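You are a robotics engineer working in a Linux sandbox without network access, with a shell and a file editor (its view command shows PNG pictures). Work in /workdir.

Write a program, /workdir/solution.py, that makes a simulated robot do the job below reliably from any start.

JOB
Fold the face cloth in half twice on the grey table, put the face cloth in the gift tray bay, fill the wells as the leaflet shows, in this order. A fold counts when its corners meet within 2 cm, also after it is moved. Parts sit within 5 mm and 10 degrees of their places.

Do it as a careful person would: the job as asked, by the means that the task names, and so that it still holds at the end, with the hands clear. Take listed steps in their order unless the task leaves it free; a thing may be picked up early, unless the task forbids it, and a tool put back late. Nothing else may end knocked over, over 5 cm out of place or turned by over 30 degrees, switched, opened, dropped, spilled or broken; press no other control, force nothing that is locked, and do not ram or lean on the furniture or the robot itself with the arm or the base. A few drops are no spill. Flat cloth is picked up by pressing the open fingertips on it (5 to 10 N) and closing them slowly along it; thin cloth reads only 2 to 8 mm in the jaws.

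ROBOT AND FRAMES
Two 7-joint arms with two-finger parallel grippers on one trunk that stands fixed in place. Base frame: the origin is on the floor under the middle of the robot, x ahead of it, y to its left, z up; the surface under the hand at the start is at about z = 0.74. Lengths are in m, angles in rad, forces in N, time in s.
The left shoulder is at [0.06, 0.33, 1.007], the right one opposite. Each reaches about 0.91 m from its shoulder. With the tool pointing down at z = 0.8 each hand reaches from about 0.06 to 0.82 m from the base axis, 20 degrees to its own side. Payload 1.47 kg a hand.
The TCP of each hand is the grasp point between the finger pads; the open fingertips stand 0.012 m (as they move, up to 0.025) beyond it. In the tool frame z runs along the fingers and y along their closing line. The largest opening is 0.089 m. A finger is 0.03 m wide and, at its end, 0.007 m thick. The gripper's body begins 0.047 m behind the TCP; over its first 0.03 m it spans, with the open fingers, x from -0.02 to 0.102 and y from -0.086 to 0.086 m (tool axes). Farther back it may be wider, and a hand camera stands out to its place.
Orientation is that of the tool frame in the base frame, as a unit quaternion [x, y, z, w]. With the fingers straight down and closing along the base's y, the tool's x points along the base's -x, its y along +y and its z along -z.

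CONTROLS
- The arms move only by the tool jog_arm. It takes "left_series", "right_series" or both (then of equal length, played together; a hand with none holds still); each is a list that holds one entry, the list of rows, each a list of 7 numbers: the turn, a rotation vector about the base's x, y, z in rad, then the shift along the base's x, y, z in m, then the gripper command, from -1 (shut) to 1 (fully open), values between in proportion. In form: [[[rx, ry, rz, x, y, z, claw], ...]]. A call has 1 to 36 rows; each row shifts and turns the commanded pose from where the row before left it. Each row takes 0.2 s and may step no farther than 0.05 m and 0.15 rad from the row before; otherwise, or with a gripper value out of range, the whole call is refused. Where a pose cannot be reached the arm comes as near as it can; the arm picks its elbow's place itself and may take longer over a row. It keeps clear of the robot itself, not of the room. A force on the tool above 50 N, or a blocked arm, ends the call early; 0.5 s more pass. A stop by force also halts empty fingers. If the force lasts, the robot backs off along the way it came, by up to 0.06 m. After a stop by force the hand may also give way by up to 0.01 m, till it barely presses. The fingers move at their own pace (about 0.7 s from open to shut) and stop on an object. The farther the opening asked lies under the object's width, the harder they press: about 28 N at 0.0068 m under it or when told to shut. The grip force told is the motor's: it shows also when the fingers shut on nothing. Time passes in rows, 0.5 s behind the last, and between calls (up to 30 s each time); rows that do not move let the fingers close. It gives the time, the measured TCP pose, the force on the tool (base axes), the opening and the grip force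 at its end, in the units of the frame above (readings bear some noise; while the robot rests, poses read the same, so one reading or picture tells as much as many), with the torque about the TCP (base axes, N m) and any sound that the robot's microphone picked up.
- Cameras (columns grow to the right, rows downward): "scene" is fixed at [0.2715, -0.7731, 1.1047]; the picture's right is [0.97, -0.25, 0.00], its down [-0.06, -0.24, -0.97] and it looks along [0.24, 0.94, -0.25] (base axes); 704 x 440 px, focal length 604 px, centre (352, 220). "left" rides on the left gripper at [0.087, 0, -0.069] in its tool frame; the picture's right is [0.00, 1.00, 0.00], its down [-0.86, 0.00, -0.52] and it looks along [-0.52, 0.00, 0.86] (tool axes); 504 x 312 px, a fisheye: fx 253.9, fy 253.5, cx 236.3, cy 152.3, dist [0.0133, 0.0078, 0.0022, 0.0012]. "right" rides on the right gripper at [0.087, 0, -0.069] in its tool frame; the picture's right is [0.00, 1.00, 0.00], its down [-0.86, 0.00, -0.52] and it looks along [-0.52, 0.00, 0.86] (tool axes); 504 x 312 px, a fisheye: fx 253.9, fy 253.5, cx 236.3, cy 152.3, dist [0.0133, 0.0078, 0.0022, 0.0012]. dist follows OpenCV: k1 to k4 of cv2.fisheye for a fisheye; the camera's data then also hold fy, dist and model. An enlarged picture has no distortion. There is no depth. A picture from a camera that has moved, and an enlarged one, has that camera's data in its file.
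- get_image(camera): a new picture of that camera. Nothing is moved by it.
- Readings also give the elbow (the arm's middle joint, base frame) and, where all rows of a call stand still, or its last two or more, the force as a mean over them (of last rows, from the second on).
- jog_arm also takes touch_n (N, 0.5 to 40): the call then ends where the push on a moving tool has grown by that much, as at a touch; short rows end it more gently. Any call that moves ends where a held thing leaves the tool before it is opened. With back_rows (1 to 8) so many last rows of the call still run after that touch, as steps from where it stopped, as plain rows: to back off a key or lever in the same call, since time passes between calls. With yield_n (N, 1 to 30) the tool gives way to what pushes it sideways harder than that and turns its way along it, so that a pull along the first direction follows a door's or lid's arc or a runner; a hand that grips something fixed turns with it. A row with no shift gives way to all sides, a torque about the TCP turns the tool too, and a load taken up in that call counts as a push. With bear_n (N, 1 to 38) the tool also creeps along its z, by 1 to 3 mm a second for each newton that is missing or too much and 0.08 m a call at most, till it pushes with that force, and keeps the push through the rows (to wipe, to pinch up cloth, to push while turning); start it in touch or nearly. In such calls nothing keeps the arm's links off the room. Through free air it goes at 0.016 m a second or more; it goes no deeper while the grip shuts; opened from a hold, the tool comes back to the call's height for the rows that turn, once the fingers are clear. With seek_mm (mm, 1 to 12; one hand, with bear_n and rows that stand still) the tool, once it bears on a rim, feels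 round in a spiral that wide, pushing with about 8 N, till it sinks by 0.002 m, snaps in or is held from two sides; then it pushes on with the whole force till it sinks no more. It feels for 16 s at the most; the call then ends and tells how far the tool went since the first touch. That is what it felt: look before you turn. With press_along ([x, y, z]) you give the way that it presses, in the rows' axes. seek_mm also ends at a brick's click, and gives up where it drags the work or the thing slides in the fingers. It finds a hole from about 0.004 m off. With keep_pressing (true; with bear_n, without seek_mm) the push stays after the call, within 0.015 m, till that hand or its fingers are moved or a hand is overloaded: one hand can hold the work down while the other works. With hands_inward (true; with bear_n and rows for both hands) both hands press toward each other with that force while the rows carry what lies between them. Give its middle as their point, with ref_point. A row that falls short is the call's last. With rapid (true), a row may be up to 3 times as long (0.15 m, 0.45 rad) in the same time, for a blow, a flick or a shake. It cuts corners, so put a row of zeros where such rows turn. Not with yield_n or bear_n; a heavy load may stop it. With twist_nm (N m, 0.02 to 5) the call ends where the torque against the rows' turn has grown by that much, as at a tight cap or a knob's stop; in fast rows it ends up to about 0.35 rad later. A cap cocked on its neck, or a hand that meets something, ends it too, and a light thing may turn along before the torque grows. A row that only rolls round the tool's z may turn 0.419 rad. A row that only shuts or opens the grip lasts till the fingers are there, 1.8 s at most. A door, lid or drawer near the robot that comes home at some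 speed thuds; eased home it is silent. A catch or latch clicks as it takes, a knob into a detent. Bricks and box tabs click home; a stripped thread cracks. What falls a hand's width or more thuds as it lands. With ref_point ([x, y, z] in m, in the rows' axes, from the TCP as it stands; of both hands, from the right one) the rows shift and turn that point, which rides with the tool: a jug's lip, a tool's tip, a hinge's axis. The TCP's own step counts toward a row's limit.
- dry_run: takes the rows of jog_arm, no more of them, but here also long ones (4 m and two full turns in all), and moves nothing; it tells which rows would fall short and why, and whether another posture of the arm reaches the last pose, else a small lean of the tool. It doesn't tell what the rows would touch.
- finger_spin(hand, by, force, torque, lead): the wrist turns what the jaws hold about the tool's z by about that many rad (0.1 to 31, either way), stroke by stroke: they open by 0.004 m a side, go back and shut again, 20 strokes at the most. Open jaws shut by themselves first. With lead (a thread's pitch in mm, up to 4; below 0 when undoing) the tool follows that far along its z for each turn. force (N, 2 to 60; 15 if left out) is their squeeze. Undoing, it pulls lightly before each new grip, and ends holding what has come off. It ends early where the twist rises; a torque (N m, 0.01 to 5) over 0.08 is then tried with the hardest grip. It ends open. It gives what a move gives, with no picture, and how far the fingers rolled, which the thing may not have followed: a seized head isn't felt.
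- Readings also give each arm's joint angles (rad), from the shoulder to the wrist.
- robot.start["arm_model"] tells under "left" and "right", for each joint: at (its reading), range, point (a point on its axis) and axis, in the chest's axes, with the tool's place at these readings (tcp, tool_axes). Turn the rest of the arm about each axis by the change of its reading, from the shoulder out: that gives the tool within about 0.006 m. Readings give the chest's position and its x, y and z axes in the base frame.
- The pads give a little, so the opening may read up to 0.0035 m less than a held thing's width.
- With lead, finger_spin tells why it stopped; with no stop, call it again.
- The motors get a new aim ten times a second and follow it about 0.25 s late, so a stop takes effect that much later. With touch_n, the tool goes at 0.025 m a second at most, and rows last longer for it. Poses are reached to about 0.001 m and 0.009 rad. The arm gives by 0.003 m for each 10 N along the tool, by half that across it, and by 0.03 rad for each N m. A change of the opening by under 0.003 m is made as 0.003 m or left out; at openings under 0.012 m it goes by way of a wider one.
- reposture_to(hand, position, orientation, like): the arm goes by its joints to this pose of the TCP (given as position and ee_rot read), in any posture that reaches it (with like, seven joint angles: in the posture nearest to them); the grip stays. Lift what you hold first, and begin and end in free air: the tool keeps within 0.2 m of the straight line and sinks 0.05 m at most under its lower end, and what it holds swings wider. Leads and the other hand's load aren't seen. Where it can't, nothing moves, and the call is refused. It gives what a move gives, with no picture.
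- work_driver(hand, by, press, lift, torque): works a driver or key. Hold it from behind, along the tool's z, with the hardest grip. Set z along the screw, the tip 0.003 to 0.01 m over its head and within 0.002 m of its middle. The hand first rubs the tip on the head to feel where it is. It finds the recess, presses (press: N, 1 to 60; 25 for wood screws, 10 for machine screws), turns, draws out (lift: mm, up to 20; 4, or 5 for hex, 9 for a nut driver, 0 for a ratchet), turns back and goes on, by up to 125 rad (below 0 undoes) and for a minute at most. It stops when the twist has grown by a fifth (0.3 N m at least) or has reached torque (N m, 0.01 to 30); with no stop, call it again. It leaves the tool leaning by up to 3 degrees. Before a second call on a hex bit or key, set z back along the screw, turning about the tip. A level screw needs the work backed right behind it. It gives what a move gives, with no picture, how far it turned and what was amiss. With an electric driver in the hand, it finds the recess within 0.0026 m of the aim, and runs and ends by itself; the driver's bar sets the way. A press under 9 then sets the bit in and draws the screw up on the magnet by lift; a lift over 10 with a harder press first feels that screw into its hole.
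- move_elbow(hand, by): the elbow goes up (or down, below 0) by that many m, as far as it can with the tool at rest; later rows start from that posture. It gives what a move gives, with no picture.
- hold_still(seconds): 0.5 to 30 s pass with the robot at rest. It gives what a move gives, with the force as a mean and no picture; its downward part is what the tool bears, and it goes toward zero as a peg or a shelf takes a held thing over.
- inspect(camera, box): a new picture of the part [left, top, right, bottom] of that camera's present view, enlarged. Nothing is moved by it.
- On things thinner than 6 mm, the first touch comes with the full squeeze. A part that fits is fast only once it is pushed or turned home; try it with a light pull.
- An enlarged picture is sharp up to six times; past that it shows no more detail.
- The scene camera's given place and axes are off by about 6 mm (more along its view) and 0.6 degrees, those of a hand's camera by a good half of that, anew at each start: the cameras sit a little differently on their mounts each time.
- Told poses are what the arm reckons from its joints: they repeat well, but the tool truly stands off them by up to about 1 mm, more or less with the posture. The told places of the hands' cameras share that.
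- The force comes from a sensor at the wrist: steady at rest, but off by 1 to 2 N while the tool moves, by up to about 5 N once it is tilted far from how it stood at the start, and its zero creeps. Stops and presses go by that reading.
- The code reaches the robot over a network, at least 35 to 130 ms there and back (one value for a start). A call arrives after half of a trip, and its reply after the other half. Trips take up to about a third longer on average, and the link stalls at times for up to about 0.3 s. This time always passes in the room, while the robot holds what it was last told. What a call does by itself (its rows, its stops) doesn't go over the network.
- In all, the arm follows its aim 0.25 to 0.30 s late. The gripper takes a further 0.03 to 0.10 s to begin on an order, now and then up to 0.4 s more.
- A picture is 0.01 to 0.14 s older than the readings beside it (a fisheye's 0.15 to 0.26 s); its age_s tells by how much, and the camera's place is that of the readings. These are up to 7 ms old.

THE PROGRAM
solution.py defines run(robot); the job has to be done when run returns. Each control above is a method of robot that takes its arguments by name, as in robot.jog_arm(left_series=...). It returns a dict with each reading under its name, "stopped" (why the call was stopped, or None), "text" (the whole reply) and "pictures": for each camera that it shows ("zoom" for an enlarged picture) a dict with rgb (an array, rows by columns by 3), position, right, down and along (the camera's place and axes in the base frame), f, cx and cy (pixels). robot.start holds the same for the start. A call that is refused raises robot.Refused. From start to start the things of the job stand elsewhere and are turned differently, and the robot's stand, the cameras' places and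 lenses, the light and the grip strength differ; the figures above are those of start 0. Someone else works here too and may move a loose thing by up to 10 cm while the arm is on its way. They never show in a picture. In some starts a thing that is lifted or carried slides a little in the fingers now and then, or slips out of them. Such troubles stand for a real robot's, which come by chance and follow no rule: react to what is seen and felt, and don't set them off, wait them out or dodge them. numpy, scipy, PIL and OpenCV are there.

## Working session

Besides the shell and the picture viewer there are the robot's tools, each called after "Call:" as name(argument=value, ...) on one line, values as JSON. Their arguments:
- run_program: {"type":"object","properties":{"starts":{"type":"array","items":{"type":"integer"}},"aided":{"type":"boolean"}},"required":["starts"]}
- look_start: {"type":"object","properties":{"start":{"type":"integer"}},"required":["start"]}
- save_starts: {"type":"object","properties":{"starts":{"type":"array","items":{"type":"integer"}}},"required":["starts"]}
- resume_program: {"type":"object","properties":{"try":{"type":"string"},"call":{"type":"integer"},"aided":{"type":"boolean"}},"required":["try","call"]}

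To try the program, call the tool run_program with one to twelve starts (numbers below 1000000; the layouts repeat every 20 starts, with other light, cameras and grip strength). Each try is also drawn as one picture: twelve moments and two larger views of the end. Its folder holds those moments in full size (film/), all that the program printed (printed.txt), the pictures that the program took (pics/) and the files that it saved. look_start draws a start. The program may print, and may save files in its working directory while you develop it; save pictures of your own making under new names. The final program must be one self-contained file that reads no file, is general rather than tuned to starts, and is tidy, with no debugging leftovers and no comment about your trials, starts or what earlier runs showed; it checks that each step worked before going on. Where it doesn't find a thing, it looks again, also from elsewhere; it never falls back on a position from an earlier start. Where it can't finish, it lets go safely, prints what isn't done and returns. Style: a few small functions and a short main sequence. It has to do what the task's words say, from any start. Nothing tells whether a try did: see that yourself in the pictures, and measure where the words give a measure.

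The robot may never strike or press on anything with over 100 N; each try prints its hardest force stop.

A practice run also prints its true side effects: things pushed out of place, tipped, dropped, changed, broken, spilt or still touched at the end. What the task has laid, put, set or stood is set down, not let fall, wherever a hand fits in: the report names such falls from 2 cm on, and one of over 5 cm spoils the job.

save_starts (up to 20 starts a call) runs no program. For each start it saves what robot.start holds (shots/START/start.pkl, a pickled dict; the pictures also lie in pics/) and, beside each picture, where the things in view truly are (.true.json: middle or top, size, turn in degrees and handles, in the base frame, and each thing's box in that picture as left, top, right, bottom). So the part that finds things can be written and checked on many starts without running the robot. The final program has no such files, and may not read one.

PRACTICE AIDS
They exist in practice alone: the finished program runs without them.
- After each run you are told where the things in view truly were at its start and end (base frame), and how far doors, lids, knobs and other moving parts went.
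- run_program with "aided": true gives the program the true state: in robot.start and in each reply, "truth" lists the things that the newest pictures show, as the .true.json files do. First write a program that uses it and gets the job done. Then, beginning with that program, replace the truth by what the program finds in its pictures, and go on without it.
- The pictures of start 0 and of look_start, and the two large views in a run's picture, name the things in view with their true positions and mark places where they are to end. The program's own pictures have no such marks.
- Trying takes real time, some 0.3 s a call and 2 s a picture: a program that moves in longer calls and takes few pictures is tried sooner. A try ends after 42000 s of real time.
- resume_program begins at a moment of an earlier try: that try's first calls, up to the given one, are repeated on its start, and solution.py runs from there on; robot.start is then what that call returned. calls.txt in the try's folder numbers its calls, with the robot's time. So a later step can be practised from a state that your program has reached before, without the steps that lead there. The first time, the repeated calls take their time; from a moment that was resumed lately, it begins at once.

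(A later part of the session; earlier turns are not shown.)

```bash
cd /workdir; cat src/c_see.py src/d_scene.py
```

```text
# ---------------------------------------------------------------- pictures

def camera_axes(picture):
    return np.array([picture["right"], picture["down"], picture["along"]], float).T


def colour_cast(rgb):
    """The tint that a camera gives to grey things, from a wide view of the mostly grey room."""
    rgb = rgb[(rgb.min(2) > 40) & (rgb.max(2) < 240)].astype(np.float32)
    tint = rgb / rgb.mean(1, keepdims=True)
    cast = np.median(tint, 0)
    for _ in range(3):
        cast = np.median(tint[dist(tint, cast) < 0.12], 0)
    return cast


def without_cast(rgb, cast):
    return np.minimum(cv2.GaussianBlur(rgb.astype(np.float32), (0, 0), 1.0) / cast, 255 / cast.max())


def without(picture, bodies):
    """The picture with nan where it shows some convex bodies, each given by points."""
    hidden = np.zeros(picture["rgb"].shape[:2], np.uint8)
    for body in bodies:
        cv2.fillConvexPoly(hidden, cv2.convexHull(np.clip(pixels(picture, body), -2e4, 2e4).astype(np.int32)), 1)
    return dict(picture, rgb=np.where(hidden[..., None], np.float32("nan"), picture["rgb"]))


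def without_fingers(picture, tcp, turn, opening):
    finger = np.array([[x, opening / 2 + y, tip_length(opening) - back] for x in (-0.02, 0.02)
                       for back, y in ((-0.004, -0.004), (-0.004, 0.012), (0.06, -0.004), (0.06, 0.04))])
    return without(picture, [tcp + (finger * [1, side, 1]) @ turn.T for side in (-1, 1)])


def remounted(picture, error):
    """The picture with its camera shifted and turned on the mount by `error`."""
    body = picture["body"]
    return dict(picture, position=picture["position"] + body @ error[:3],
                axes=Rotation.from_rotvec(body @ error[3:]).as_matrix() @ picture["axes"])


def pixels(picture, points):
    seen = (points - picture["position"]) @ picture["axes"]
    return picture["f"] * seen[..., :2] / np.maximum(seen[..., 2:], 1e-4) + [picture["cx"], picture["cy"]]


def places(picture, uv, z):
    rays = at_height((uv - [picture["cx"], picture["cy"]]) / picture["f"], 1.0) @ picture["axes"].T
    return (picture["position"] + rays * (z - picture["position"][2]) / rays[..., 2:])[..., :2]


def colours(picture, xy, z):
    """The colours seen at a sheet of points at height z; nan outside the picture."""
    uv = pixels(picture, at_height(xy, z)).astype(np.float32)
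    return cv2.remap(picture["rgb"], uv[..., 0], uv[..., 1], cv2.INTER_LINEAR, borderValue=(np.nan,) * 3)


def grid(middle, half):
    low, high = np.subtract(middle, half), np.add(middle, half)
    return np.stack(np.meshgrid(*(np.arange(a, b, MM) for a, b in zip(low, high)), indexing="ij"), -1)


def roundness(pictures, xy, z, radius):
    """For each point of a grid, how well (up to 1) the pictures show a level circle round it at height z."""
    total, count = 0, 0
    for picture in pictures:
        dx, dy = np.gradient(colours(picture, xy, z), axis=(0, 1))
        edge = ((dx + 1j * dy) ** 2).sum(2)
        count, edge = count + np.isfinite(edge), np.nan_to_num(edge)
        total = total + edge / (abs(edge) + 60)
    edge = total / np.maximum(count, min(2, len(pictures)))
    span = np.arange(-int(radius / MM) - 4, int(radius / MM) + 5)
    offset = span[:, None] + 1j * span
    ring = np.exp(-0.5 * ((abs(offset) - radius / MM) / 1.1) ** 2)
    ring = ring / ring.sum() * np.exp(2j * np.angle(offset))
    return cv2.filter2D(edge.real, -1, ring.real) + cv2.filter2D(edge.imag, -1, ring.imag)


def tints(pictures, xy, z):
    """Hue, saturation and brightness that each picture shows at a grid of points at height z."""
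    seen = [colours(picture, xy, z) for picture in pictures]
    return [(np.isfinite(rgb[..., 0]), *cv2.split(cv2.cvtColor(np.nan_to_num(rgb), cv2.COLOR_RGB2HSV))) for rgb in seen]


def share(sheets, radius, test):
    """For each point of the grid, the share of a ring round it whose tints pass a test."""
    passed = sum(shown & test(*hsv) for shown, *hsv in sheets) / np.maximum(sum(shown for shown, *_ in sheets), min(2, len(sheets)))
    span = np.arange(-20, 21)
    ring = np.exp(-0.5 * (abs(span[:, None] + 1j * span) - radius / MM) ** 2)
    return cv2.filter2D(passed, -1, ring / ring.sum())


def peaks(score, xy, least):
    top = (score >= cv2.dilate(score, np.ones((25, 25)))) & (score > least)
    return xy[top][np.argsort(-score[top])]


RAYS = np.arange(0, 360, 6.0)


def border(picture, middle, z, radius):
    """For each ray from a middle, the distance, near `radius`, at which the colour outside ends; or None."""
    radii = np.arange(radius + 4 * MM, radius - 4 * MM, -0.2 * MM)
    seen = np.log(colours(picture, middle + toward(RAYS)[:, None] * radii[:, None], z) + 10)
    if np.isnan(seen).any():
        return None
    change = dist(seen, seen[:, :5].mean(1, keepdims=True))
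    return radii[(change > np.minimum(0.5 * change.max(1, keepdims=True), 0.3)).argmax(1)]


def circle(picture, middle, z, radius):
    """The exact middle of a level circle near `middle`, or None."""
    terms = np.c_[toward(RAYS), np.ones(len(RAYS))]
    for _ in range(3):
        edge, kept = border(picture, middle, z, radius), np.ones(len(RAYS), bool)
        if edge is None:
            return None
        for _ in range(4):
            fit = np.linalg.lstsq(terms[kept], edge[kept], rcond=None)[0]
            miss = abs(terms @ fit - edge)
            kept = miss < max(0.5 * MM, 2 * np.median(miss))
        middle = middle + fit[:2]
    return middle if np.median(miss) < 0.2 * MM + 0.03 * radius and abs(fit[2] - radius) < 2 * MM else None


# ---------------------------------------------------------------- tray, table and parts

Part = namedtuple("Part", "kind at lobe", defaults=(None,))  # lobe: the heading of one of a soap's twelve lobes
CLOSE = 0.2  # parts and wells are sighted from the same distance, so that what is left of the camera's error cancels


def well_circle(well, filled):
    """Height and radius of the circle that a well shows: its rim, or the top of its part."""
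    return (FLOOR + well.shape.height, well.shape.top) if filled else (FOAM, well.shape.width / 2 + 0.7 * MM)


def find_tray(picture, near, within, filled=()):
    """The tray's (x, y, angle) from the pattern of its wells, or None. Given a rough angle, half of them will do."""
    xy = grid(near[:2], within + 0.12)
    circles = [well_circle(well, well in filled) for well in WELLS]
    scores = {c: roundness([picture], xy, *c) for c in set(circles)}
    lenient = {c: cv2.dilate(score, np.ones((3, 3))) for c, score in scores.items()}
    local = np.array([well.at for well in WELLS])
    angles = np.arange(0, 360, 1.5) if len(near) == 2 else near[2] + np.arange(-30, 31, 1.0)
    needed = 10 if len(near) == 2 else 5
    best, tray = 0, None
    for anchor in (1, 4):
        offsets = local - local[anchor]
        turned = offsets[:, :1, None] * toward(angles) + offsets[:, 1:, None] * toward(angles + 90)
        for start in peaks(scores[circles[anchor]], xy, 0.25)[:20]:
            cells = np.clip(np.rint((start + turned - xy[0, 0]) / MM).astype(int), 0, np.array(xy.shape[:2]) - 1)
            seen = np.array([lenient[c][cell[:, 0], cell[:, 1]] for c, cell in zip(circles, cells)])
            fits = seen.mean(0) * ((seen > 0.3).sum(0) >= needed)
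            angle = angles[fits.argmax()]
            origin = on_tray(np.r_[start, angle], -local[anchor])
            if fits.max() > best and abs(origin - near[:2]).max() < within:
                best, tray = fits.max(), np.r_[origin, wrap(angle)]
    return tray


def search_tray(arms, filled=()):
    for spot in ((0.62, -0.1), (0.55, 0.1), (0.55, -0.35), (0.7, -0.2), (0.4, -0.1)):
        picture = arms.look("right", at_height(spot, FOAM), 0, 0.42, 0.28, lean=30, slant=10)
        tray = find_tray(picture, spot, 0.22, filled)
        if tray is not None:
            return tray
    raise Trouble("the gift tray was not found")


def calibrate(arms, pictures, tray):
    """Finds how each camera really sits on its mount, from the wells' rims seen from several sides."""
    sightings = []
    for picture in pictures:
        seen = find_tray(picture, tray, 0.025)
        for well in WELLS if seen is not None else []:
            middle = circle(picture, on_tray(seen, well.at), *well_circle(well, False))
            if middle is not None:
                sightings.append((picture, well.at, pixels(picture, at_height(middle, FOAM))))

    def misfit(x):
        error = {"left": x[:6], "right": x[6:12]}
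        misses = [pixels(remounted(p, error[p["hand"]]), at_height(on_tray(x[12:], at), FOAM)) - uv for p, at, uv in sightings]
        return np.r_[2 * np.arcsinh(np.ravel(misses)), x[:12] / np.tile([0.003] * 2 + [0.005] * 4, 2)]

    x = least_squares(misfit, np.r_[np.zeros(12), tray], x_scale="jac").x
    arms.mount = {"left": x[:6], "right": x[6:12]}
    return x[12:]


def front_edge(pictures, tray, nearest):
    """The x of the table's front edge: the straight border just before the nearest part that all pictures agree on."""
    xy = grid((nearest - 0.04, tray[1] + 0.15), (0.04, 0.25))
    steps = [abs(np.gradient(np.log(colours(p, xy, TABLE).mean(2) + 10), axis=0)) for p in pictures]
    strength = np.ma.median(np.ma.median(np.ma.masked_invalid(steps), axis=2), axis=0).filled(0)
    return xy[gaussian_filter1d(strength, 1.5).argmax(), 0, 0]


def is_brown(hue, saturation, brightness):
    """The vials' brown, which is redder than the tray's card."""
    return (abs(wrap(hue - 11)) < 13) & (saturation > 0.28) & (brightness < 180)


def is_soap(kind, hue, saturation):
    return (abs(wrap(hue - SOAP_HUES[kind])) < 12) & (saturation > 0.3)


def find_parts(pictures, xy, least=0.42, ground=TABLE):
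    """The upright parts within a grid, the clearest first: round tops of the right colour, or a vial's brown shoulder."""
    soap, balm = (roundness(pictures, xy, ground + shape.height, shape.top) for shape in (SOAP, BALM))
    sides = tints(pictures, xy, ground + 0.018)
    scores = {kind: soap * (share(sides, 0.016, lambda h, s, v: is_soap(kind, h, s)) > 0.4) for kind in SOAP_HUES}
    tops = tints(pictures, xy, ground + 0.066)
    scores["balm"] = balm * (share(tops, 0.005, lambda h, s, v: (s < 0.2) & (v > 120)) > 0.75)
    shoulders = tints(pictures, xy, ground + 0.044)
    on, beside = (share(shoulders, radius, is_brown) for radius in (0.0105, 0.018))
    scores["vial"] = (1.5 * on - beside) * share(tops, 0.005, lambda h, s, v: (s < 0.25) | (v < 50))
    found = [(score[tuple(np.rint((at - xy[0, 0]) / MM).astype(int))] + (kind != "balm"), Part(kind, at))
             for kind, score in scores.items() for at in peaks(score, xy, least)]
    parts = []
    for _, part in sorted(found, key=lambda item: -item[0]):
        if all(dist(part.at, p.at) > (SHAPES[part.kind].width + SHAPES[p.kind].width) / 2 - 3 * MM for p in parts):
            parts.append(part)
    return parts


class Scene:
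    """What is known of the table: tray, front edge, cloth, standing and fallen parts, filled wells, and where a part was lost."""

    def __init__(self, arms):
        self.arms, self.filled, self.fallen, self.lost, self.cloth = arms, [], [], None, np.zeros((1, 2))
        arms.travel(left=REST["left"]._replace(opening=OPEN), right=Via(arms.pose("right")[0] + 0.03 * UP, None, OPEN))
        self.tray = search_tray(arms)
        pictures = self.overview()
        wells = at_height(on_tray(self.tray, (0, -0.02)), FOAM)
        close = [arms.look("right", wells, facing, CLOSE, 0.13) for facing in (90, 0, -90)]
        arms.travel(right=REST["right"])
        between = at_height(self.tray[:2] + [-0.08, 0.1], FOAM)
        pictures += [arms.look("left", between, facing, 0.42, 0.28, 35, 15) for facing in (-90, -10)]
        arms.travel(left=REST["left"])
        self.tray = calibrate(arms, pictures + close, self.tray)
        pictures = [remounted(picture, arms.mount[picture["hand"]]) for picture in pictures]
        self.front = self.tray[:2] + [-0.13, 0.17]
        self.note_parts(pictures)
        self.edge = front_edge(pictures, self.tray, min([part.at[0] for part in self.parts] + [self.tray[0] - 0.2]))

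    def overview(self):
        """Three pictures of the table before the tray, from different sides."""
        views = (((-0.17, 0.20), 0, 22, 5), ((-0.17, 0.08), 170, 8, -20), ((-0.16, 0.02), 80, 22, 5))
        return [self.arms.look("right", at_height(self.tray[:2] + shift, TABLE), facing, 0.4, 0.28, lean, slant)
                for shift, facing, lean, slant in views]

    def all_round(self, xy):
        """Three slanting pictures of a place. Near the robot the hand keeps to the side."""
        facing = outward("right", xy) if xy[0] > 0.5 else 75
        return [self.arms.look("right", at_height(xy, FOAM), facing, 0.28, 0.13, slant + 17, slant, aside)
                for slant, aside in ((-10, -24), (24, 0), (-10, 24))]

    def facing(self):
        """How the hand faces at the wells: across the tray, away from the robot."""
        return (self.tray[2] + 90) % 180 - 90

    def missing(self):
        """The kinds of the parts that neither stand on the table nor sit in their wells."""
        kinds = [well.kind for well in WELLS if well not in self.filled]
        for part in self.parts:
            kinds.remove(part.kind)
        return kinds

    def note_parts(self, pictures):
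        self.parts = []
        for part in find_parts(pictures, grid(self.front, (0.2, 0.38))):
            if part.kind in self.missing() and off_tray(self.tray, part.at) > 0:
                self.parts.append(part)

    def note_tray(self):
        self.arms.asked["right"] = OPEN
        picture = self.arms.look("right", at_height(self.tray[:2], FOAM), 0, 0.36, 0.24, 26, 5)
        tray = find_tray(picture, self.tray, 0.12, self.filled)
        self.tray = search_tray(self.arms, self.filled) if tray is None else tray

    def note_wells(self):
        """Sees which wells hold their part. One that is not known to be seated is tried with the fingertips."""
        middle = on_tray(self.tray, (0, -0.03))
        parts = find_parts(self.all_round(middle), grid(middle, 0.13), 0.3, FLOOR)
        seen = [well for well in WELLS if any(p.kind == well.kind and dist(p.at, on_tray(self.tray, well.at)) < 0.008 for p in parts)]
        self.filled = [well for well in seen if well in self.filled or press_home(self, well)]
        self.arms.asked["right"] = OPEN

    def note_cloth(self, outline):
        middle = outline.mean(0)
        self.cloth = np.vstack([middle + scale * (outline[::20] - middle) for scale in (0.85, 0.5, 0.15)])

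    def standing(self):
        """Place, radius and top of each part, loose or in its well."""
        parts = [(p.at, SHAPES[p.kind], TABLE) for p in self.parts]
        parts += [(on_tray(self.tray, well.at), well.shape, FLOOR) for well in self.filled]
        return [(at, shape.width / 2, ground + shape.height) for at, shape, ground in parts]

    def off_cloth(self, xy):
        return KDTree(self.cloth).query(xy)[0] - 0.015

    def obstacles(self, xy):
        """For each thing on the table, how far the places lie beside it, and the height of its top."""
        off = off_tray(self.tray, xy)
        things = [(off, FOAM), (np.maximum(off, -off - 0.004), WALL), (self.off_cloth(xy), TABLE + 0.04)]
        things += [(dist(xy, stray.middle[:2]) - 0.035, stray.middle[2] + 0.03) for stray in self.fallen]
        return things + [(dist(xy, at) - radius, top) for at, radius, top in self.standing()]

    def room(self, points):
        """The least gap between a set of points in space and the things on the table."""
        gaps = [np.maximum(beside, points[..., 2] - top) for beside, top in self.obstacles(points[..., :2])]
        return np.min(gaps, 0).min(-1)
```

```bash
cd /workdir; cat src/e_parts.py src/z_main.py
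```

```text
# ---------------------------------------------------------------- moving the parts

def finger_points(turn, opening):
    """Points on the fingers, from the middle of their tips."""
    return [[x, side * (opening / 2 + out * (0.007 + 0.45 * up)), -up]
            for x in (-0.015, 0, 0.015) for side in (-1, 1) for out in (0, 1) for up in np.arange(0, 0.07, 0.015)] @ turn.T


def grip_point(shape, turn):
    """Where the fingertips take a part, from its foot: by its top, clear of the foam, and a soap by their lower corner."""
    slope = turn[2, 0]
    ahead = min(0.03 * slope, 0.009) if shape is SOAP else 0.006 * slope
    return at_height(ahead * unit(turn[:2, 0]), max(shape.height - 0.0135, FOAM - FLOOR + MM + 0.015 * slope))


def load_points(shape, turn):
    """Points on the fingers and on the rim of their part as low as it can slide in them, from the middle of its foot."""
    tips = grip_point(shape, turn)
    return np.r_[tips + finger_points(turn, shape.width), rims(shape.width / 2, 0)[:12] + (tips[2] - shape.height) * UP]


def best_facing(scene, part, lean, opening):
    """The facing that reaches a part and leaves the fingers most room beside the other things; square to a soap's lobes."""
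    def merit(facing):
        turn, shape = tool(facing, lean), SHAPES[part.kind]
        room = scene.room(at_height(part.at, TABLE) + grip_point(shape, turn) + finger_points(turn, opening))
        reached = in_reach("right", tips_at(part.at, TABLE + shape.height + 0.01, turn), turn)
        off_lobe = 0 if part.lobe is None else abs((facing - part.lobe + 15) % 30 - 15)
        return reached + 2 * min(room, 0.004) + min(room, 0.012) - 3e-5 * abs(facing) - 6e-4 * off_lobe
    return max(range(-70, 121, 5), key=merit)


def lobe_heading(picture, at):
    edge = border(picture, at, TABLE + SOAP.height, SOAP.width / 2 - 0.7 * MM)
    return None if edge is None else heading(np.clip(edge - np.median(edge), -0.7 * MM, 0.7 * MM) @ toward(12 * RAYS)) / 12


def sight_part(scene, part, facing):
    """A part as it stands exactly, seen from straight above; None if it is not there."""
    shape = SHAPES[part.kind]
    top = TABLE + shape.height
    picture = scene.arms.look("right", at_height(part.at, top), facing, CLOSE, 0.06)
    xy = grid(part.at, 0.045)
    if shape is SOAP:
        seen = peaks(roundness([picture], xy, top, shape.top), xy, 0.3)
    else:
        seen = [p.at for p in find_parts([picture], xy, 0.3) if p.kind == part.kind]
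    for at in seen:
        if dist(at, part.at) < 0.012:
            exact = circle(picture, at, top - 0.012 * (shape is VIAL), shape.width / 2 - 0.7 * MM * (shape is SOAP))
            at = at if exact is None else exact
            return Part(part.kind, at, lobe_heading(picture, at) if shape is SOAP else None)
    return None


def holds(arms, shape):
    return 0.55 * shape.width < arms.width("right") < shape.width + 0.004


def pick(scene, part, lean):
    """Takes a part with the right hand. Gives the place of its foot in the tool frame, or None."""
    arms, shape = scene.arms, SHAPES[part.kind]
    opening = arms.asked["right"] = shape.width + 0.014
    scene.parts = [p for p in scene.parts if p is not part]
    part = sight_part(scene, part, best_facing(scene, part, lean, opening))
    if part is None:
        return None
    at, turn = part.at, tool(best_facing(scene, part, lean, opening), lean)
    grasp = at_height(at, TABLE) + grip_point(shape, turn) - turn[:, 2] * tip_length(shape.width)
    above = Via(at_height(grasp[:2], TABLE + 0.125), turn)
    arms.travel(right=above)
    arms.move({"right": [Via(grasp + 0.024 * UP), Via()]})
    if not arms.move({"right": [Via(grasp, turn)]}, touch_n=4):
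        arms.move({"right": [Via(grasp, turn, 0.0), Via()]})
        if holds(arms, shape):
            tcp, turn = arms.pose("right")
            return (at_height(at, TABLE) - tcp) @ turn * [1, 0, 1]
    arms.move({"right": [Via(opening=opening), above]})
    scene.lost = at
    return None


def foot_at(foot, xy, z, turn):
    return Via(at_height(xy, z) - turn @ foot, turn)


def foot_place(arms, foot):
    tcp, turn = arms.pose("right")
    return tcp + turn @ foot


def low_route(scene, points, start, end):
    """The lowest way for a load past all else, off the cloth and the brink; `points` are on the load and the fingers, a set for each step."""
    share = np.linspace(0, 1, len(points))[:, None]
    routes = []
    for bend in np.arange(-0.1, 0.11, 0.02):
        for skew in (0.6, 1, 1.7):
            line = start + share * (end - start) + bend * np.sin(np.pi * share ** skew) * toward(heading(end - start) + 90)
            tops = [np.where(beside < 0.008, top, TABLE) for beside, top in scene.obstacles(line[:, None] + points[..., :2])]
            z = maximum_filter1d((np.max(tops, 0) - points[..., 2]).max(1), 3) + 0.003
            risky = (line[1:-1, 0] < scene.edge + 0.05) | (scene.off_cloth(line[1:-1]) < 0.015)
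            cost = dist(line[1:], line[:-1]) @ (z[1:] - TABLE + 0.02) + 0.0015 * risky.sum()
            routes.append((cost, np.c_[line, z]))
    return min(routes, key=lambda route: route[0])[1]


def follow(scene, shape, foot, way):
    """Moves the held part along a way. Tells whether it is still held; if not, notes where it was lost."""
    arms, end = scene.arms, way[-1]
    stopped = arms.move({"right": [*way, Via()]}, step=0.03)
    if not stopped and not arms.arrived("right", end):
        arms.travel(right=Via(end.tcp + 0.08 * UP, end.turn))
        stopped = arms.move({"right": [end, Via()]}, step=0.03)
    if stopped or not holds(arms, shape):
        scene.lost = foot_place(arms, foot)[:2]
        return False
    return True


def turns_to(arms, turn, count):
    return [tool(*angles) for angles in np.linspace(facing_and_lean(arms.pose("right")[1]), facing_and_lean(turn), count)]


def carry(scene, shape, foot, xy, turn):
    """Brings the held part low over xy, where a slip does least harm. Tells whether it is still held."""
    start = foot_place(scene.arms, foot)[:2]
    turns = turns_to(scene.arms, turn, 5 + int(dist(start, xy) / 0.022))
    route = low_route(scene, np.array([load_points(shape, t) for t in turns]), start, xy)
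    return follow(scene, shape, foot, [foot_at(foot, place[:2], place[2], t) for place, t in zip([route[0], *route], [turns[0], *turns])])


def let_go(arms, shape):
    tcp, _ = arms.pose("right")
    arms.move({"right": [Via(opening=shape.width + 0.007), Via(), Via(at_height(tcp[:2], TABLE + 0.12))]})


def free_spot(scene, kind, near, lean, zone=None):
    """A roomy place for a part, out of a zone and not far from `near`; and the facing with which to set it down there."""
    xy = grid((scene.edge + 0.1, scene.tray[1] + 0.17), (0.065, 0.26))[::4, ::4].reshape(-1, 2)
    room = np.min([beside for beside, _ in scene.obstacles(xy)], 0)
    usable = (dist(xy, SHOULDER["right"][:2]) < 0.68 + 0.004 * lean) & (zone is None or zone(xy, SHAPES[kind]) > 0.006)
    spot = xy[(usable + np.minimum(room, 0.045) - 0.03 * dist(xy, near)).argmax()]
    return spot, best_facing(scene, Part(kind, spot), lean, SHAPES[kind].width + 0.007)


def set_down(scene, kind, foot, zone=None):
    """Stands the held part on a free spot of the table. Tells whether it got there."""
    arms, shape = scene.arms, SHAPES[kind]
    lean = facing_and_lean(arms.pose("right")[1])[1]
    xy, facing = free_spot(scene, kind, foot_place(arms, foot)[:2], lean, zone)
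    arrived = carry(scene, shape, foot, xy, tool(facing, lean))
    if arrived:
        arms.move({"right": [foot_at(foot, xy, TABLE - 0.006, tool(facing, lean))]}, touch_n=3)
        scene.parts.append(Part(kind, xy))
    let_go(arms, shape)
    return arrived


def in_way(scene, zone):
    """The parts within a zone. A zone is a function that tells how far out of it a shape stands at some places."""
    return [part for part in scene.parts if zone(part.at, SHAPES[part.kind]) < 0]


def clear_away(scene, zone):
    """Moves the parts out of a zone. Tells whether all went well."""
    for part in sorted(in_way(scene, zone), key=lambda part: part.at[1]):
        foot = pick(scene, part, max(10, least_lean("right", part.at, TABLE + 0.03, outward("right", part.at))))
        if foot is None or not set_down(scene, part.kind, foot, zone):
            return False
    return True


def sight_well(scene, well, facing):
    """Where an empty well lies exactly, after bringing the tray's place up to date; None if it is not seen there."""
    picture = scene.arms.look("right", at_height(on_tray(scene.tray, well.at), FOAM), facing, CLOSE, 0.13)
    tray = find_tray(picture, scene.tray, 0.025, scene.filled)
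    if tray is None:
        return None
    scene.tray = tray
    return circle(picture, on_tray(tray, well.at), *well_circle(well, False))


def lower(arms, foot, xy, turn):
    """Lowers the held part over a place on the tray till it rests. Gives the height of its foot."""
    over = foot_at(foot, xy, FOAM + 0.016, turn)
    arms.move({"right": [Via(at_height(arms.pose("right")[0][:2], over.tcp[2])), over, Via()]}, step=0.02)
    tcp, turn = arms.pose("right")
    over = tcp + at_height(xy - foot_place(arms, foot)[:2], -0.002)
    arms.move({"right": [Via(over, turn), Via(over - (FOAM + 0.016 - FLOOR) * UP)]}, touch_n=3)
    if foot_place(arms, foot)[2] > FLOOR + 0.004:
        arms.move({"right": [Via()] * 4}, bear_n=5, press_along=[0, 0, -1])
    return foot_place(arms, foot)[2]


def insert(arms, shape, foot, xy, turn):
    """Tries the held part on a well's middle and round it, till it sinks below where it meets the rim. Tells whether it is in."""
    rim = FOAM
    for shift in (0, *0.003 * toward(np.array([0, 180, 60, 240, 120, 300])), 0):
        height = lower(arms, foot, xy + shift, turn)
        rim = max(rim, height)
        if height < rim - 0.007 or not holds(arms, shape):
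            return holds(arms, shape)
    return False


def press_home(scene, well):
    """Presses on the part in a well with the shut fingertips. Tells whether its top is at the height of a seated one."""
    arms, xy, top = scene.arms, on_tray(scene.tray, well.at), FLOOR - TABLE + well.shape.height
    turn = reaching("right", xy, 0.1, scene.facing())
    above, seated = (fingers_at(xy, height, turn, 0.0) for height in (0.1, top))
    arms.travel(right=above)
    arms.move({"right": [Via(seated.tcp + 0.016 * UP), Via()]})
    arms.move({"right": [Via(seated.tcp - 0.008 * UP, turn)]}, touch_n=3)
    if arms.pose("right")[0][2] > seated.tcp[2] + 0.003:
        arms.move({"right": [Via()] * 4}, bear_n=8, press_along=[0, 0, -1])
    excess = arms.pose("right")[0][2] - seated.tcp[2]
    arms.move({"right": [above]})
    arms.asked["right"] = well.shape.width + 0.014
    return -0.005 < excess < 0.003


def fill(scene, well):
    """One attempt to bring a part into its well. Tells whether it is in."""
    arms, facing = scene.arms, scene.facing()
    parts = [p for p in scene.parts if p.kind == well.kind]
    xy = sight_well(scene, well, facing) if parts else None
    if xy is None:
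        return False
    part = min(parts, key=lambda p: dist(p.at, xy))
    lean = max(least_lean("right", xy, FLOOR + 0.03, facing),
               least_lean("right", part.at, TABLE + 0.03, outward("right", part.at)))
    foot = pick(scene, part, lean)
    if foot is None:
        return False
    scene.lost = xy
    arrived = carry(scene, well.shape, foot, xy, tool(facing, lean))
    inside = arrived and insert(arms, well.shape, foot, xy, tool(facing, lean))
    if arrived and not inside and holds(arms, well.shape):
        set_down(scene, well.kind, foot)
    else:
        let_go(arms, well.shape)
    if inside and press_home(scene, well):
        scene.filled.append(well)
    return well in scene.filled


# ---------------------------------------------------------------- the job

PATIENCE = 2400  # s; after that no more is spent on mishaps


def let_go_safely(arms):
    """Lowers what the hands hold till it rests, opens them and lifts them clear."""
    for hand in SHOULDER:
        if arms.asked[hand] == 0:
            arms.move({hand: [Via(at_height(arms.pose(hand)[0][:2], TABLE + 0.035))]}, touch_n=3)
            release(arms, [hand], max(0.04, arms.width(hand) + 0.01))
    for hand in SHOULDER:
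        tcp, _ = arms.pose(hand)
        arms.move({hand: [Via(at_height(tcp[:2], max(tcp[2], TABLE + 0.2)))]})
    arms.move({hand: [arms.halfway(hand, REST[hand]), REST[hand]] for hand in SHOULDER})


def attempt(arms, step, *arguments):
    """Runs a step. If it runs into trouble of any kind, says so, lets go safely and gives None."""
    try:
        return step(*arguments)
    except Exception as trouble:
        print(f"{step.__name__}: {trouble}")
        let_go_safely(arms)
        return None


def fill_wells(scene):
    """Fills the wells in the leaflet's order, tidying up after each mishap, and checks them all at the end."""
    failures = dict.fromkeys(WELLS, 0)
    for _ in range(3):
        for well in WELLS:
            while well not in scene.filled and failures[well] < 5 and not attempt(scene.arms, fill, scene, well):
                failures[well] += 1
                if scene.arms.now["time"] < PATIENCE:
                    attempt(scene.arms, tidy_up, scene)
        attempt(scene.arms, scene.note_wells)
        if len(scene.filled) == len(WELLS):
            return


def run(robot):
    arms = Arms(robot)
    scene = attempt(arms, Scene, arms) or attempt(arms, Scene, arms)
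    if scene is None:
        return print("Not done: nothing was begun, as the table could not be surveyed.")
    if not any(attempt(arms, cloth_into_bay, scene) for _ in range(2)):
        print("Not done: the face cloth does not lie folded in the bay.")
    fill_wells(scene)
    for well in WELLS:
        if well not in scene.filled:
            print(f"Not done: a well lacks its part ({well.kind}).")
    let_go_safely(arms)
```

```bash
cd /workdir; cat src/e_stray.py; cat plain.py; cat judge.py; cat sub.py build.sh
```

```text
# ---------------------------------------------------------------- seeing a part that fell

Stray = namedtuple("Stray", "kind middle axis")  # the axis runs from the foot to the top


def kind_map(picture, kind, known):
    """Per pixel: the colour's logarithm, and whether it is that of such a part's body and of its cap; nan on known parts."""
    hue, saturation, brightness = cv2.split(cv2.cvtColor(np.nan_to_num(picture["rgb"]), cv2.COLOR_RGB2HSV))
    table = np.percentile(brightness[saturation < 0.2], 65)
    body = cap = (saturation < 0.2) & (brightness > min(1.2 * table, (table + 230) / 2))
    if kind == "vial":
        body, cap = 0.7 * body + (is_brown(hue, saturation, brightness) & (saturation > 0.6)), brightness < 0.55 * table
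    elif kind != "balm":
        body = cap = is_soap(kind, hue, saturation)
    layers = np.dstack([np.log(picture["rgb"] + 10), body, cap]).astype(np.float32)
    layers[np.isnan(picture["rgb"][..., 0])] = np.nan
    bodies = [at_height(at, (TABLE + top) / 2) + rims(radius + 2 * MM, top - TABLE) for at, radius, top in known]
    return without(dict(picture, rgb=layers), bodies)


def read(picture, points):
    """What a picture holds at points in space; nan outside it."""
    uv, (rows, columns) = np.rint(pixels(picture, points)).astype(int), picture["rgb"].shape[:2]
    inside = (uv >= 0).all(-1) & (uv < [columns, rows]).all(-1)
    return np.where(inside[..., None], picture["rgb"][uv[..., 1] % rows, uv[..., 0] % columns], np.nan)


def likeness(maps, shape, middles, axes, slack):
    """For many poses of a part, how well (up to 1) its outline and colours agree with the pictures."""
    levels = np.r_[np.tile(np.linspace(0.05, 0.95, 8), 2), np.zeros(5), np.ones(5)][:, None]
    arc = np.radians([30, 60, 90, 120, 150])
    around = np.r_[np.zeros(8), np.full(8, np.pi), -arc, arc][:, None]
    radii, scores = np.where(levels < 0.76, shape.width / 2, shape.top), []
    for picture in maps:
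        sight = middles - picture["position"]
        side = unit(np.cross(axes, sight))
        outer = np.cross(side, axes) * -np.sign((axes * sight).sum(-1, keepdims=True))
        spokes = np.cos(around) * side[:, None] + np.sin(around) * outer[:, None]
        core, inner, beyond = (read(picture, middles[:, None] + (levels - 0.5) * (shape.height + 2 * grown) * axes[:, None]
                                    + (radii + grown) * spokes) for grown in (-6 * MM, -slack, slack))
        colour = np.where(levels[:, 0] < 0.76, core[..., 3], core[..., 4]) * (1 - 0.7 * beyond[..., 3])
        edge = dist(inner[..., :3], beyond[..., :3])
        scores.append(np.nan_to_num(colour * (edge + 0.05) / (edge + 0.3), nan=0.2).mean(1))
    return np.mean(scores, 0)


def half_height(shape, axes):
    """How far a part reaches below its middle."""
    return abs(axes[..., 2]) * shape.height / 2 + dist(axes[..., :2], 0) * shape.width / 2


def fit_stray(pictures, kind, xy, known):
    """The pose of a part that lies anyhow at one of some places, off the `known` parts; and how well it fits."""
    shape, maps, chance = SHAPES[kind], [kind_map(picture, kind, known) for picture in pictures], np.random.default_rng(0)
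    middles = np.vstack([at_height(xy, TABLE + z) for z in np.arange(0.009, 0.07, 0.005)])
    shown = np.array([read(picture, middles)[:, 3] for picture in maps])
    middles = middles[((shown > 0).sum(0) >= 2) & ~(shown == 0).any(0)]
    if not len(middles):
        return None, 0
    middles, axes = chance.choice(middles, 3000), chance.normal(size=(3000, 3))
    for spread in np.geomspace(0.5, 0.02, 14):
        axes = unit(axes)
        middles[:, 2] = np.maximum(middles[:, 2], TABLE + half_height(shape, axes))
        scores = likeness(maps, shape, middles, axes, (1 + 5 * spread) * MM)
        best = np.argsort(-scores)[:100]
        stray = Stray(kind, middles[best[0]], axes[best[0]])
        middles, axes = (np.tile(kept[best], (12, 1)) + np.r_[np.zeros((100, 3)), chance.normal(0, size * spread, (1100, 3))]
                         for kept, size in ((middles, 0.014), (axes, 0.8)))
        axes[-200:] *= -1
    return stray, scores.max()


def sight_stray(scene, kind, spot):
    """A part near a spot that is not among the known ones, and how well it shows. It may stand on the foam or the cloth."""
    pictures, shape, known = scene.all_round(spot), SHAPES[kind], scene.standing()
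    for ground in [TABLE + 0.022] if shape is SOAP else [TABLE, FOAM]:
        for part in find_parts(pictures, grid(spot, 0.11), ground=ground):
            new = all(dist(part.at, at) > 0.012 for at, _, _ in known)
            if part.kind == kind and new and (shape is not SOAP or scene.off_cloth(part.at) < 0.01):
                return Stray(kind, at_height(part.at, ground + shape.height / 2), UP), 1
    xy = grid(spot, 0.1)[::3, ::3].reshape(-1, 2)
    return fit_stray(pictures, kind, xy[xy[:, 0] < scene.tray[0] + 0.125], known)


def find_stray(scene, kind, near):
    """Looks for a part that is astray round a place, then further and further from it. None if there is none."""
    scene.arms.asked["right"] = OPEN
    spots = [np.array([x, scene.tray[1] + y]) for x in scene.edge + np.array([0.08, 0.22, 0.36]) for y in np.arange(-0.16, 0.5, 0.16)]
    for spot in [near, *sorted(spots, key=lambda spot: dist(spot, near))]:
        stray, score = sight_stray(scene, kind, spot)
        if score > 0.35 and dist(stray.middle[:2], spot) > 0.06:
            stray, score = sight_stray(scene, kind, stray.middle[:2])
        if score > (0.53 if SHAPES[kind] is SOAP else 0.45):
            return stray
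    return None


def shows_boss(picture, xy):
    """Whether the soap at a place shows the raised middle of its top side."""
    return roundness([picture], grid(xy, 0.03), TABLE + SOAP.height, 0.0075)[26:35, 26:35].max() > 0.25


def cap_side(picture, middle, axis):
    """1 if a lying balm's cap lies toward `axis`, else -1: the cap's edge shows as a thin dark line."""
    strip = grid((0, 0), (0.024, 0.005))
    light = colours(picture, middle[:2] + strip[..., :1] * axis[:2] + strip[..., 1:] * toward(heading(axis) + 90), TABLE + BALM.width)
    line = np.median(cv2.morphologyEx(light.mean(2), cv2.MORPH_BLACKHAT, np.ones((5, 1))), 1)
    return 1 if line[-12:-3].max() > line[3:12].max() else -1


def settled(scene, stray):
    """The exact pose of a part that stands or lies on the bare table; None if it leans or rests on something."""
    shape = SHAPES[stray.kind]
    axis = UP * np.sign(stray.axis[2]) if abs(stray.axis[2]) > 0.7 else unit(stray.axis * [1, 1, 0])
    middle = at_height(stray.middle[:2], TABLE + half_height(shape, axis))
    if off_tray(scene.tray, middle[:2]) < shape.width / 2 or axis @ stray.axis < 0.85 or stray.middle[2] > middle[2] + 0.01:
        return None
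    picture = scene.arms.look("right", middle + half_height(shape, axis) * UP, 20, 0.17, 0.05)
    if shape is SOAP and axis[2]:
        if circle(picture, middle[:2], TABLE + shape.height, shape.width / 2 - 0.7 * MM) is None:
            return None
        axis = UP if shows_boss(picture, middle[:2]) else -UP
    elif shape is BALM:
        axis = UP if axis[2] else axis * cap_side(picture, middle, axis)
    return Stray(stray.kind, middle, axis)


# ---------------------------------------------------------------- putting a fallen part right

TURNING_LEANS = np.linspace(-30, 60, 7)


def turning_points(facing):
    """The low points that hand, camera and part sweep in tipping the part over, from its place on the table."""
    body = [[x, y, -back] for x in np.arange(-0.03, 0.12, 0.028) for y in np.arange(-0.07, 0.08, 0.02)
            for back in np.arange(0.07, 0.18, 0.025) if x < 0.04 or abs(y) < 0.04]
    turns = [tool(facing, lean) for lean in TURNING_LEANS]
    part = [rims(0.012, length, tool(facing)[:, 0]) for length in (0, 0.04, 0.08)]
    points = np.vstack([np.r_[finger_points(turn, 0.055), body @ turn.T] for turn in turns] + part)
    return points[points[:, 2] < 0.07] + 0.012 * UP


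def turning_reach(xy, facing):
    turns = [tool(facing, lean) for lean in TURNING_LEANS[[0, -1]]]
    return all(in_reach("right", tips_at(xy, TABLE, turn), turn, 0.02) for turn in turns)


def turning_facing(scene, stray):
    """A facing with which a part can be tipped over where it lies, or None."""
    xy = stray.middle[:2]
    facings = (90, 75, 105) if stray.axis[2] else [heading(stray.axis) % 180]
    return next((facing for facing in facings if abs(facing - 90) < 40 and xy[0] > scene.edge + 0.04 and turning_reach(xy, facing)
                 and scene.room(at_height(xy, TABLE) + turning_points(facing)) > 0.004), None)


def turning_place(scene):
    """The place for tipping a part over with the fewest others in the way, and the zone that has to be clear for it."""
    points = turning_points(90)
    swept = {shape.height: KDTree(points[points[:, 2] < shape.height + 0.01, :2]) for shape in SHAPES.values()}

    def zone(place):
        return lambda xy, shape: swept[shape.height].query(xy - place)[0] - shape.width / 2 - 0.012

    places = grid((scene.edge + 0.085, scene.tray[1] + 0.05), (0.025, 0.12))[::12, ::12].reshape(-1, 2)
    place = min(places, key=lambda at: len(in_way(scene, zone(at))) + 9 * (not turning_reach(at, 90)) - at[0])
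    return place, zone(place)


def reach_down(arms, shape, tips, turn):
    """Brings the open fingers round a part with their tips at a point, or as low as they get."""
    opening, grasp = shape.width + 0.018, tips - turn[:, 2] * tip_length(shape.width)
    arms.travel(right=Via(at_height(grasp[:2], TABLE + 0.14), turn, opening))
    arms.move({"right": [Via(at_height(grasp[:2], max(grasp[2] + 0.04, TABLE + 0.1)), turn), Via()]})
    if arms.move({"right": [Via(grasp, turn)]}, touch_n=3):
        arms.move({"right": [Via(arms.pose("right")[0] + (MM + tip_length(shape.width) - tip_length(opening)) * UP)]})


def grip(arms, shape, middle):
    """Closes the fingers on a part. Gives its middle in the tool frame, or None."""
    arms.move({"right": [Via(opening=0.0), Via()]})
    tcp, turn = arms.pose("right")
    return (middle - tcp) @ turn * [1, 0, 1] if holds(arms, shape) else None


def best_hold(scene, stray, chance):
    """The place of the fingertips and the turn that take a part across its axis with much room; not always the same."""
    shape, upright = SHAPES[stray.kind], abs(stray.axis[2]) > 0.75
    depth = 0.003 if shape is SOAP else 0.0 if upright else shape.width / 2 + 0.003

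    def hold(facing, shift):
        turn = tool(facing, min(least_lean("right", stray.middle[:2], TABLE + 0.03, facing), 30))
        turn = within_reach("right", Via(tips_at(stray.middle[:2], TABLE + 0.02, turn), turn), stray.middle).turn
        tips = stray.middle + shift * stray.axis + 0.015 * turn[2, 0] * at_height(toward(facing), 1)
        room = scene.room(tips + finger_points(turn, shape.width + 0.018))
        merit = min(room, 0.006) - 0.1 * abs(shift) - 0.02 * turn[2, 2] - 2e-5 * abs(facing - 40) + 0.002 * chance.random()
        return merit, tips - depth * UP, turn

    facings = range(-70, 121, 10) if upright else [f for f in heading(stray.axis) + np.arange(-360, 361, 180) if -70 < f < 130]
    shifts = (0,) if upright or shape is SOAP else (-0.02, -0.01, 0, 0.01 * (shape is BALM))
    return max((hold(facing, shift) for facing in facings for shift in shifts), key=lambda way: way[0])[1:]


def move_aside(scene, stray, chance, place=None):
    """Takes a part as it lies and lays it on the turning place, or else on a free spot. Gives where it is let go."""
    arms, shape = scene.arms, SHAPES[stray.kind]
    tips, turn = best_hold(scene, stray, chance)
    facing, lean = facing_and_lean(turn)
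    if shape is not SOAP:
        slope = np.degrees(np.arctan2(stray.axis[2], stray.axis[:2] @ toward(facing)))
        lean = np.clip(lean - ((slope + 45) % 90 - 45), -20, 50)
    xy, facing = free_spot(scene, stray.kind, stray.middle[:2], lean) if place is None else (place, 90)
    reach_down(arms, shape, tips, turn)
    middle = grip(arms, shape, stray.middle)
    if middle is not None:
        turns = turns_to(arms, tool(facing, lean), 8 + int(dist(xy, stray.middle[:2]) / 0.022))
        load = np.r_[finger_points(turn, shape.width) + tips - stray.middle, rims(shape.width / 2, shape.height, stray.axis)] @ turn
        route = low_route(scene, np.array([load @ t.T for t in turns]), stray.middle[:2], xy)
        way = [foot_at(middle, at[:2], at[2] + 0.012, t) for at, t in zip(route, turns)]
        if follow(scene, shape, middle, [Via(arms.pose("right")[0] + 0.02 * UP)] + way):
            arms.move({"right": [foot_at(middle, xy, TABLE, turns[-1])]}, touch_n=3)
    let_go(arms, shape)
    return stray.middle[:2] if middle is None else foot_place(arms, middle)[:2]


def tip_over(scene, stray, facing):
    """Stands a part up by quarter turns about the closing line. Between two of them it rests within the loose fingers."""
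    arms, shape, xy = scene.arms, SHAPES[stray.kind], stray.middle[:2]
    way = 1 if stray.axis[2] or stray.axis[:2] @ toward(facing) > 0 else -1
    turns, ahead = [tool(facing, lean) for lean in TURNING_LEANS[::way]], way * at_height(toward(facing), 0)
    heights = [half_height(shape, axis) for axis in ((-UP, ahead, UP) if stray.axis[2] else (ahead, UP))]
    for stroke, (before, after) in enumerate(zip(heights, heights[1:])):
        below, behind = np.minimum(np.array([before, after]) - 0.002 - 0.015 * abs(np.array(turns)[[0, -1], 2, 0]), 0.01)
        tips = at_height(xy, TABLE + before - below) - behind * ahead
        if stroke == 0:
            reach_down(arms, shape, tips, turns[0])
        else:
            back = [Via(tips_at(tips[:2], TABLE + 0.003, turn, shape.width), turn) for turn in turns[::-1]]
            arms.move({"right": [Via(opening=shape.width + 0.008), Via(), *back, Via()]})
        middle = grip(arms, shape, at_height(xy, TABLE + before))
        if middle is None:
            break
        arc = [foot_at(middle, xy, TABLE + 0.007 + before * np.cos(angle) + after * np.sin(angle), turn)
               for angle, turn in zip(np.linspace(0, np.pi / 2, len(turns)), turns)]
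        if not follow(scene, shape, middle, arc):
            break
        arms.move({"right": [Via(arc[-1].tcp - 0.012 * UP, arc[-1].turn)]}, touch_n=2)
    let_go(arms, shape)


def stand_up(scene, kind, near):
    """Finds a part that is astray and takes the step that is due, till it stands upright on the table."""
    chance = np.random.default_rng(int(scene.arms.now["time"]))
    for _ in range(8):
        stray = find_stray(scene, kind, near)
        if stray is None:
            return
        near, level = stray.middle[:2], settled(scene, stray)
        facing, (place, zone) = level and turning_facing(scene, level), turning_place(scene)
        if level and level.axis[2] > 0:
            return scene.parts.append(Part(kind, level.middle[:2]))
        if facing:
            tip_over(scene, level, facing)
        elif not level and abs(stray.axis[2]) > 0.75:
            near = move_aside(scene, stray, chance)
        elif not in_way(scene, zone):
            near = move_aside(scene, level or stray, chance, place)
        else:
            scene.fallen = [stray]
            cleared, scene.fallen = clear_away(scene, zone), []
            if not cleared:
                return


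def tidy_up(scene):
    """Looks at everything afresh, and at soaps in new places closely. Parts astray are found and stood on the table."""
    known = scene.parts
    scene.note_tray()
    scene.note_wells()
    scene.note_parts(scene.overview())
    for part in scene.parts:
        if SHAPES[part.kind] is SOAP and all(part.kind != old.kind or dist(part.at, old.at) > 0.012 for old in known):
            level = settled(scene, Stray(part.kind, at_height(part.at, TABLE), UP))
            if level is None or level.axis[2] < 0:
                scene.parts, scene.lost = [p for p in scene.parts if p is not part], part.at
    for kind in scene.missing():
        stand_up(scene, kind, scene.front if scene.lost is None else scene.lost)
import json,cv2,numpy as np,glob, prog as P
def pic(run,n,hand='right'):
    d='runs/'+run+'/pics/'
    j=json.load(open(d+'%03d_zoom.json'%n)); rgb=cv2.imread(d+'%03d_zoom.png'%n)[...,::-1]
    cast=P.colour_cast(cv2.imread(d+'000_%s.png'%hand)[...,::-1])
    j['position']=np.array(j['position']); j['axes']=P.camera_axes(j); j['hand']=hand; j['body']=j['axes']
    j['rgb']=P.without_cast(rgb,cast); return j
def numbers(run): return sorted(int(f.split('/')[-1].split('_')[0]) for f in glob.glob('runs/'+run+'/pics/*_zoom.json'))
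import numpy as np
W=[(.06,-.122),(0,-.122),(-.06,-.122),(.06,-.177),(0,-.177),(-.06,-.177)]; V=[(.034,-.2262),(.074,-.2262)]; B=[(-.076,-.2262),(-.04,-.2262),(-.004,-.2262)]
def judge(s,bay,mid,corners,parts):
    c=np.array(corners).reshape(4,2); p=np.array(parts).reshape(11,2)-bay
    sp=np.linalg.norm(c[:,None]-c[None],axis=2).max()
    e=[np.linalg.norm(p[i]-np.array(W[i])*1000) for i in range(6)]+[np.linalg.norm(p[6:8]-np.array(v)*1000,axis=1).min() for v in V]+[np.linalg.norm(p[8:]-np.array(v)*1000,axis=1).min() for v in B]
    print(s,'corners %.1f mm'%sp,'cloth off bay middle %.0f'%np.linalg.norm(np.subtract(mid,bay)),'worst part %.1f mm'%max(e),'OK' if sp<20 and max(e)<5 else 'FAIL')
def sub(f,a,b):
    f='/workdir/src/'+f if '/' not in f else f
    s=open(f).read(); assert s.count(a)==1,(f,a,s.count(a)); open(f,'w').write(s.replace(a,b))
cd /workdir; cat src/*.py > prog.py; python3 -c "import prog"
```

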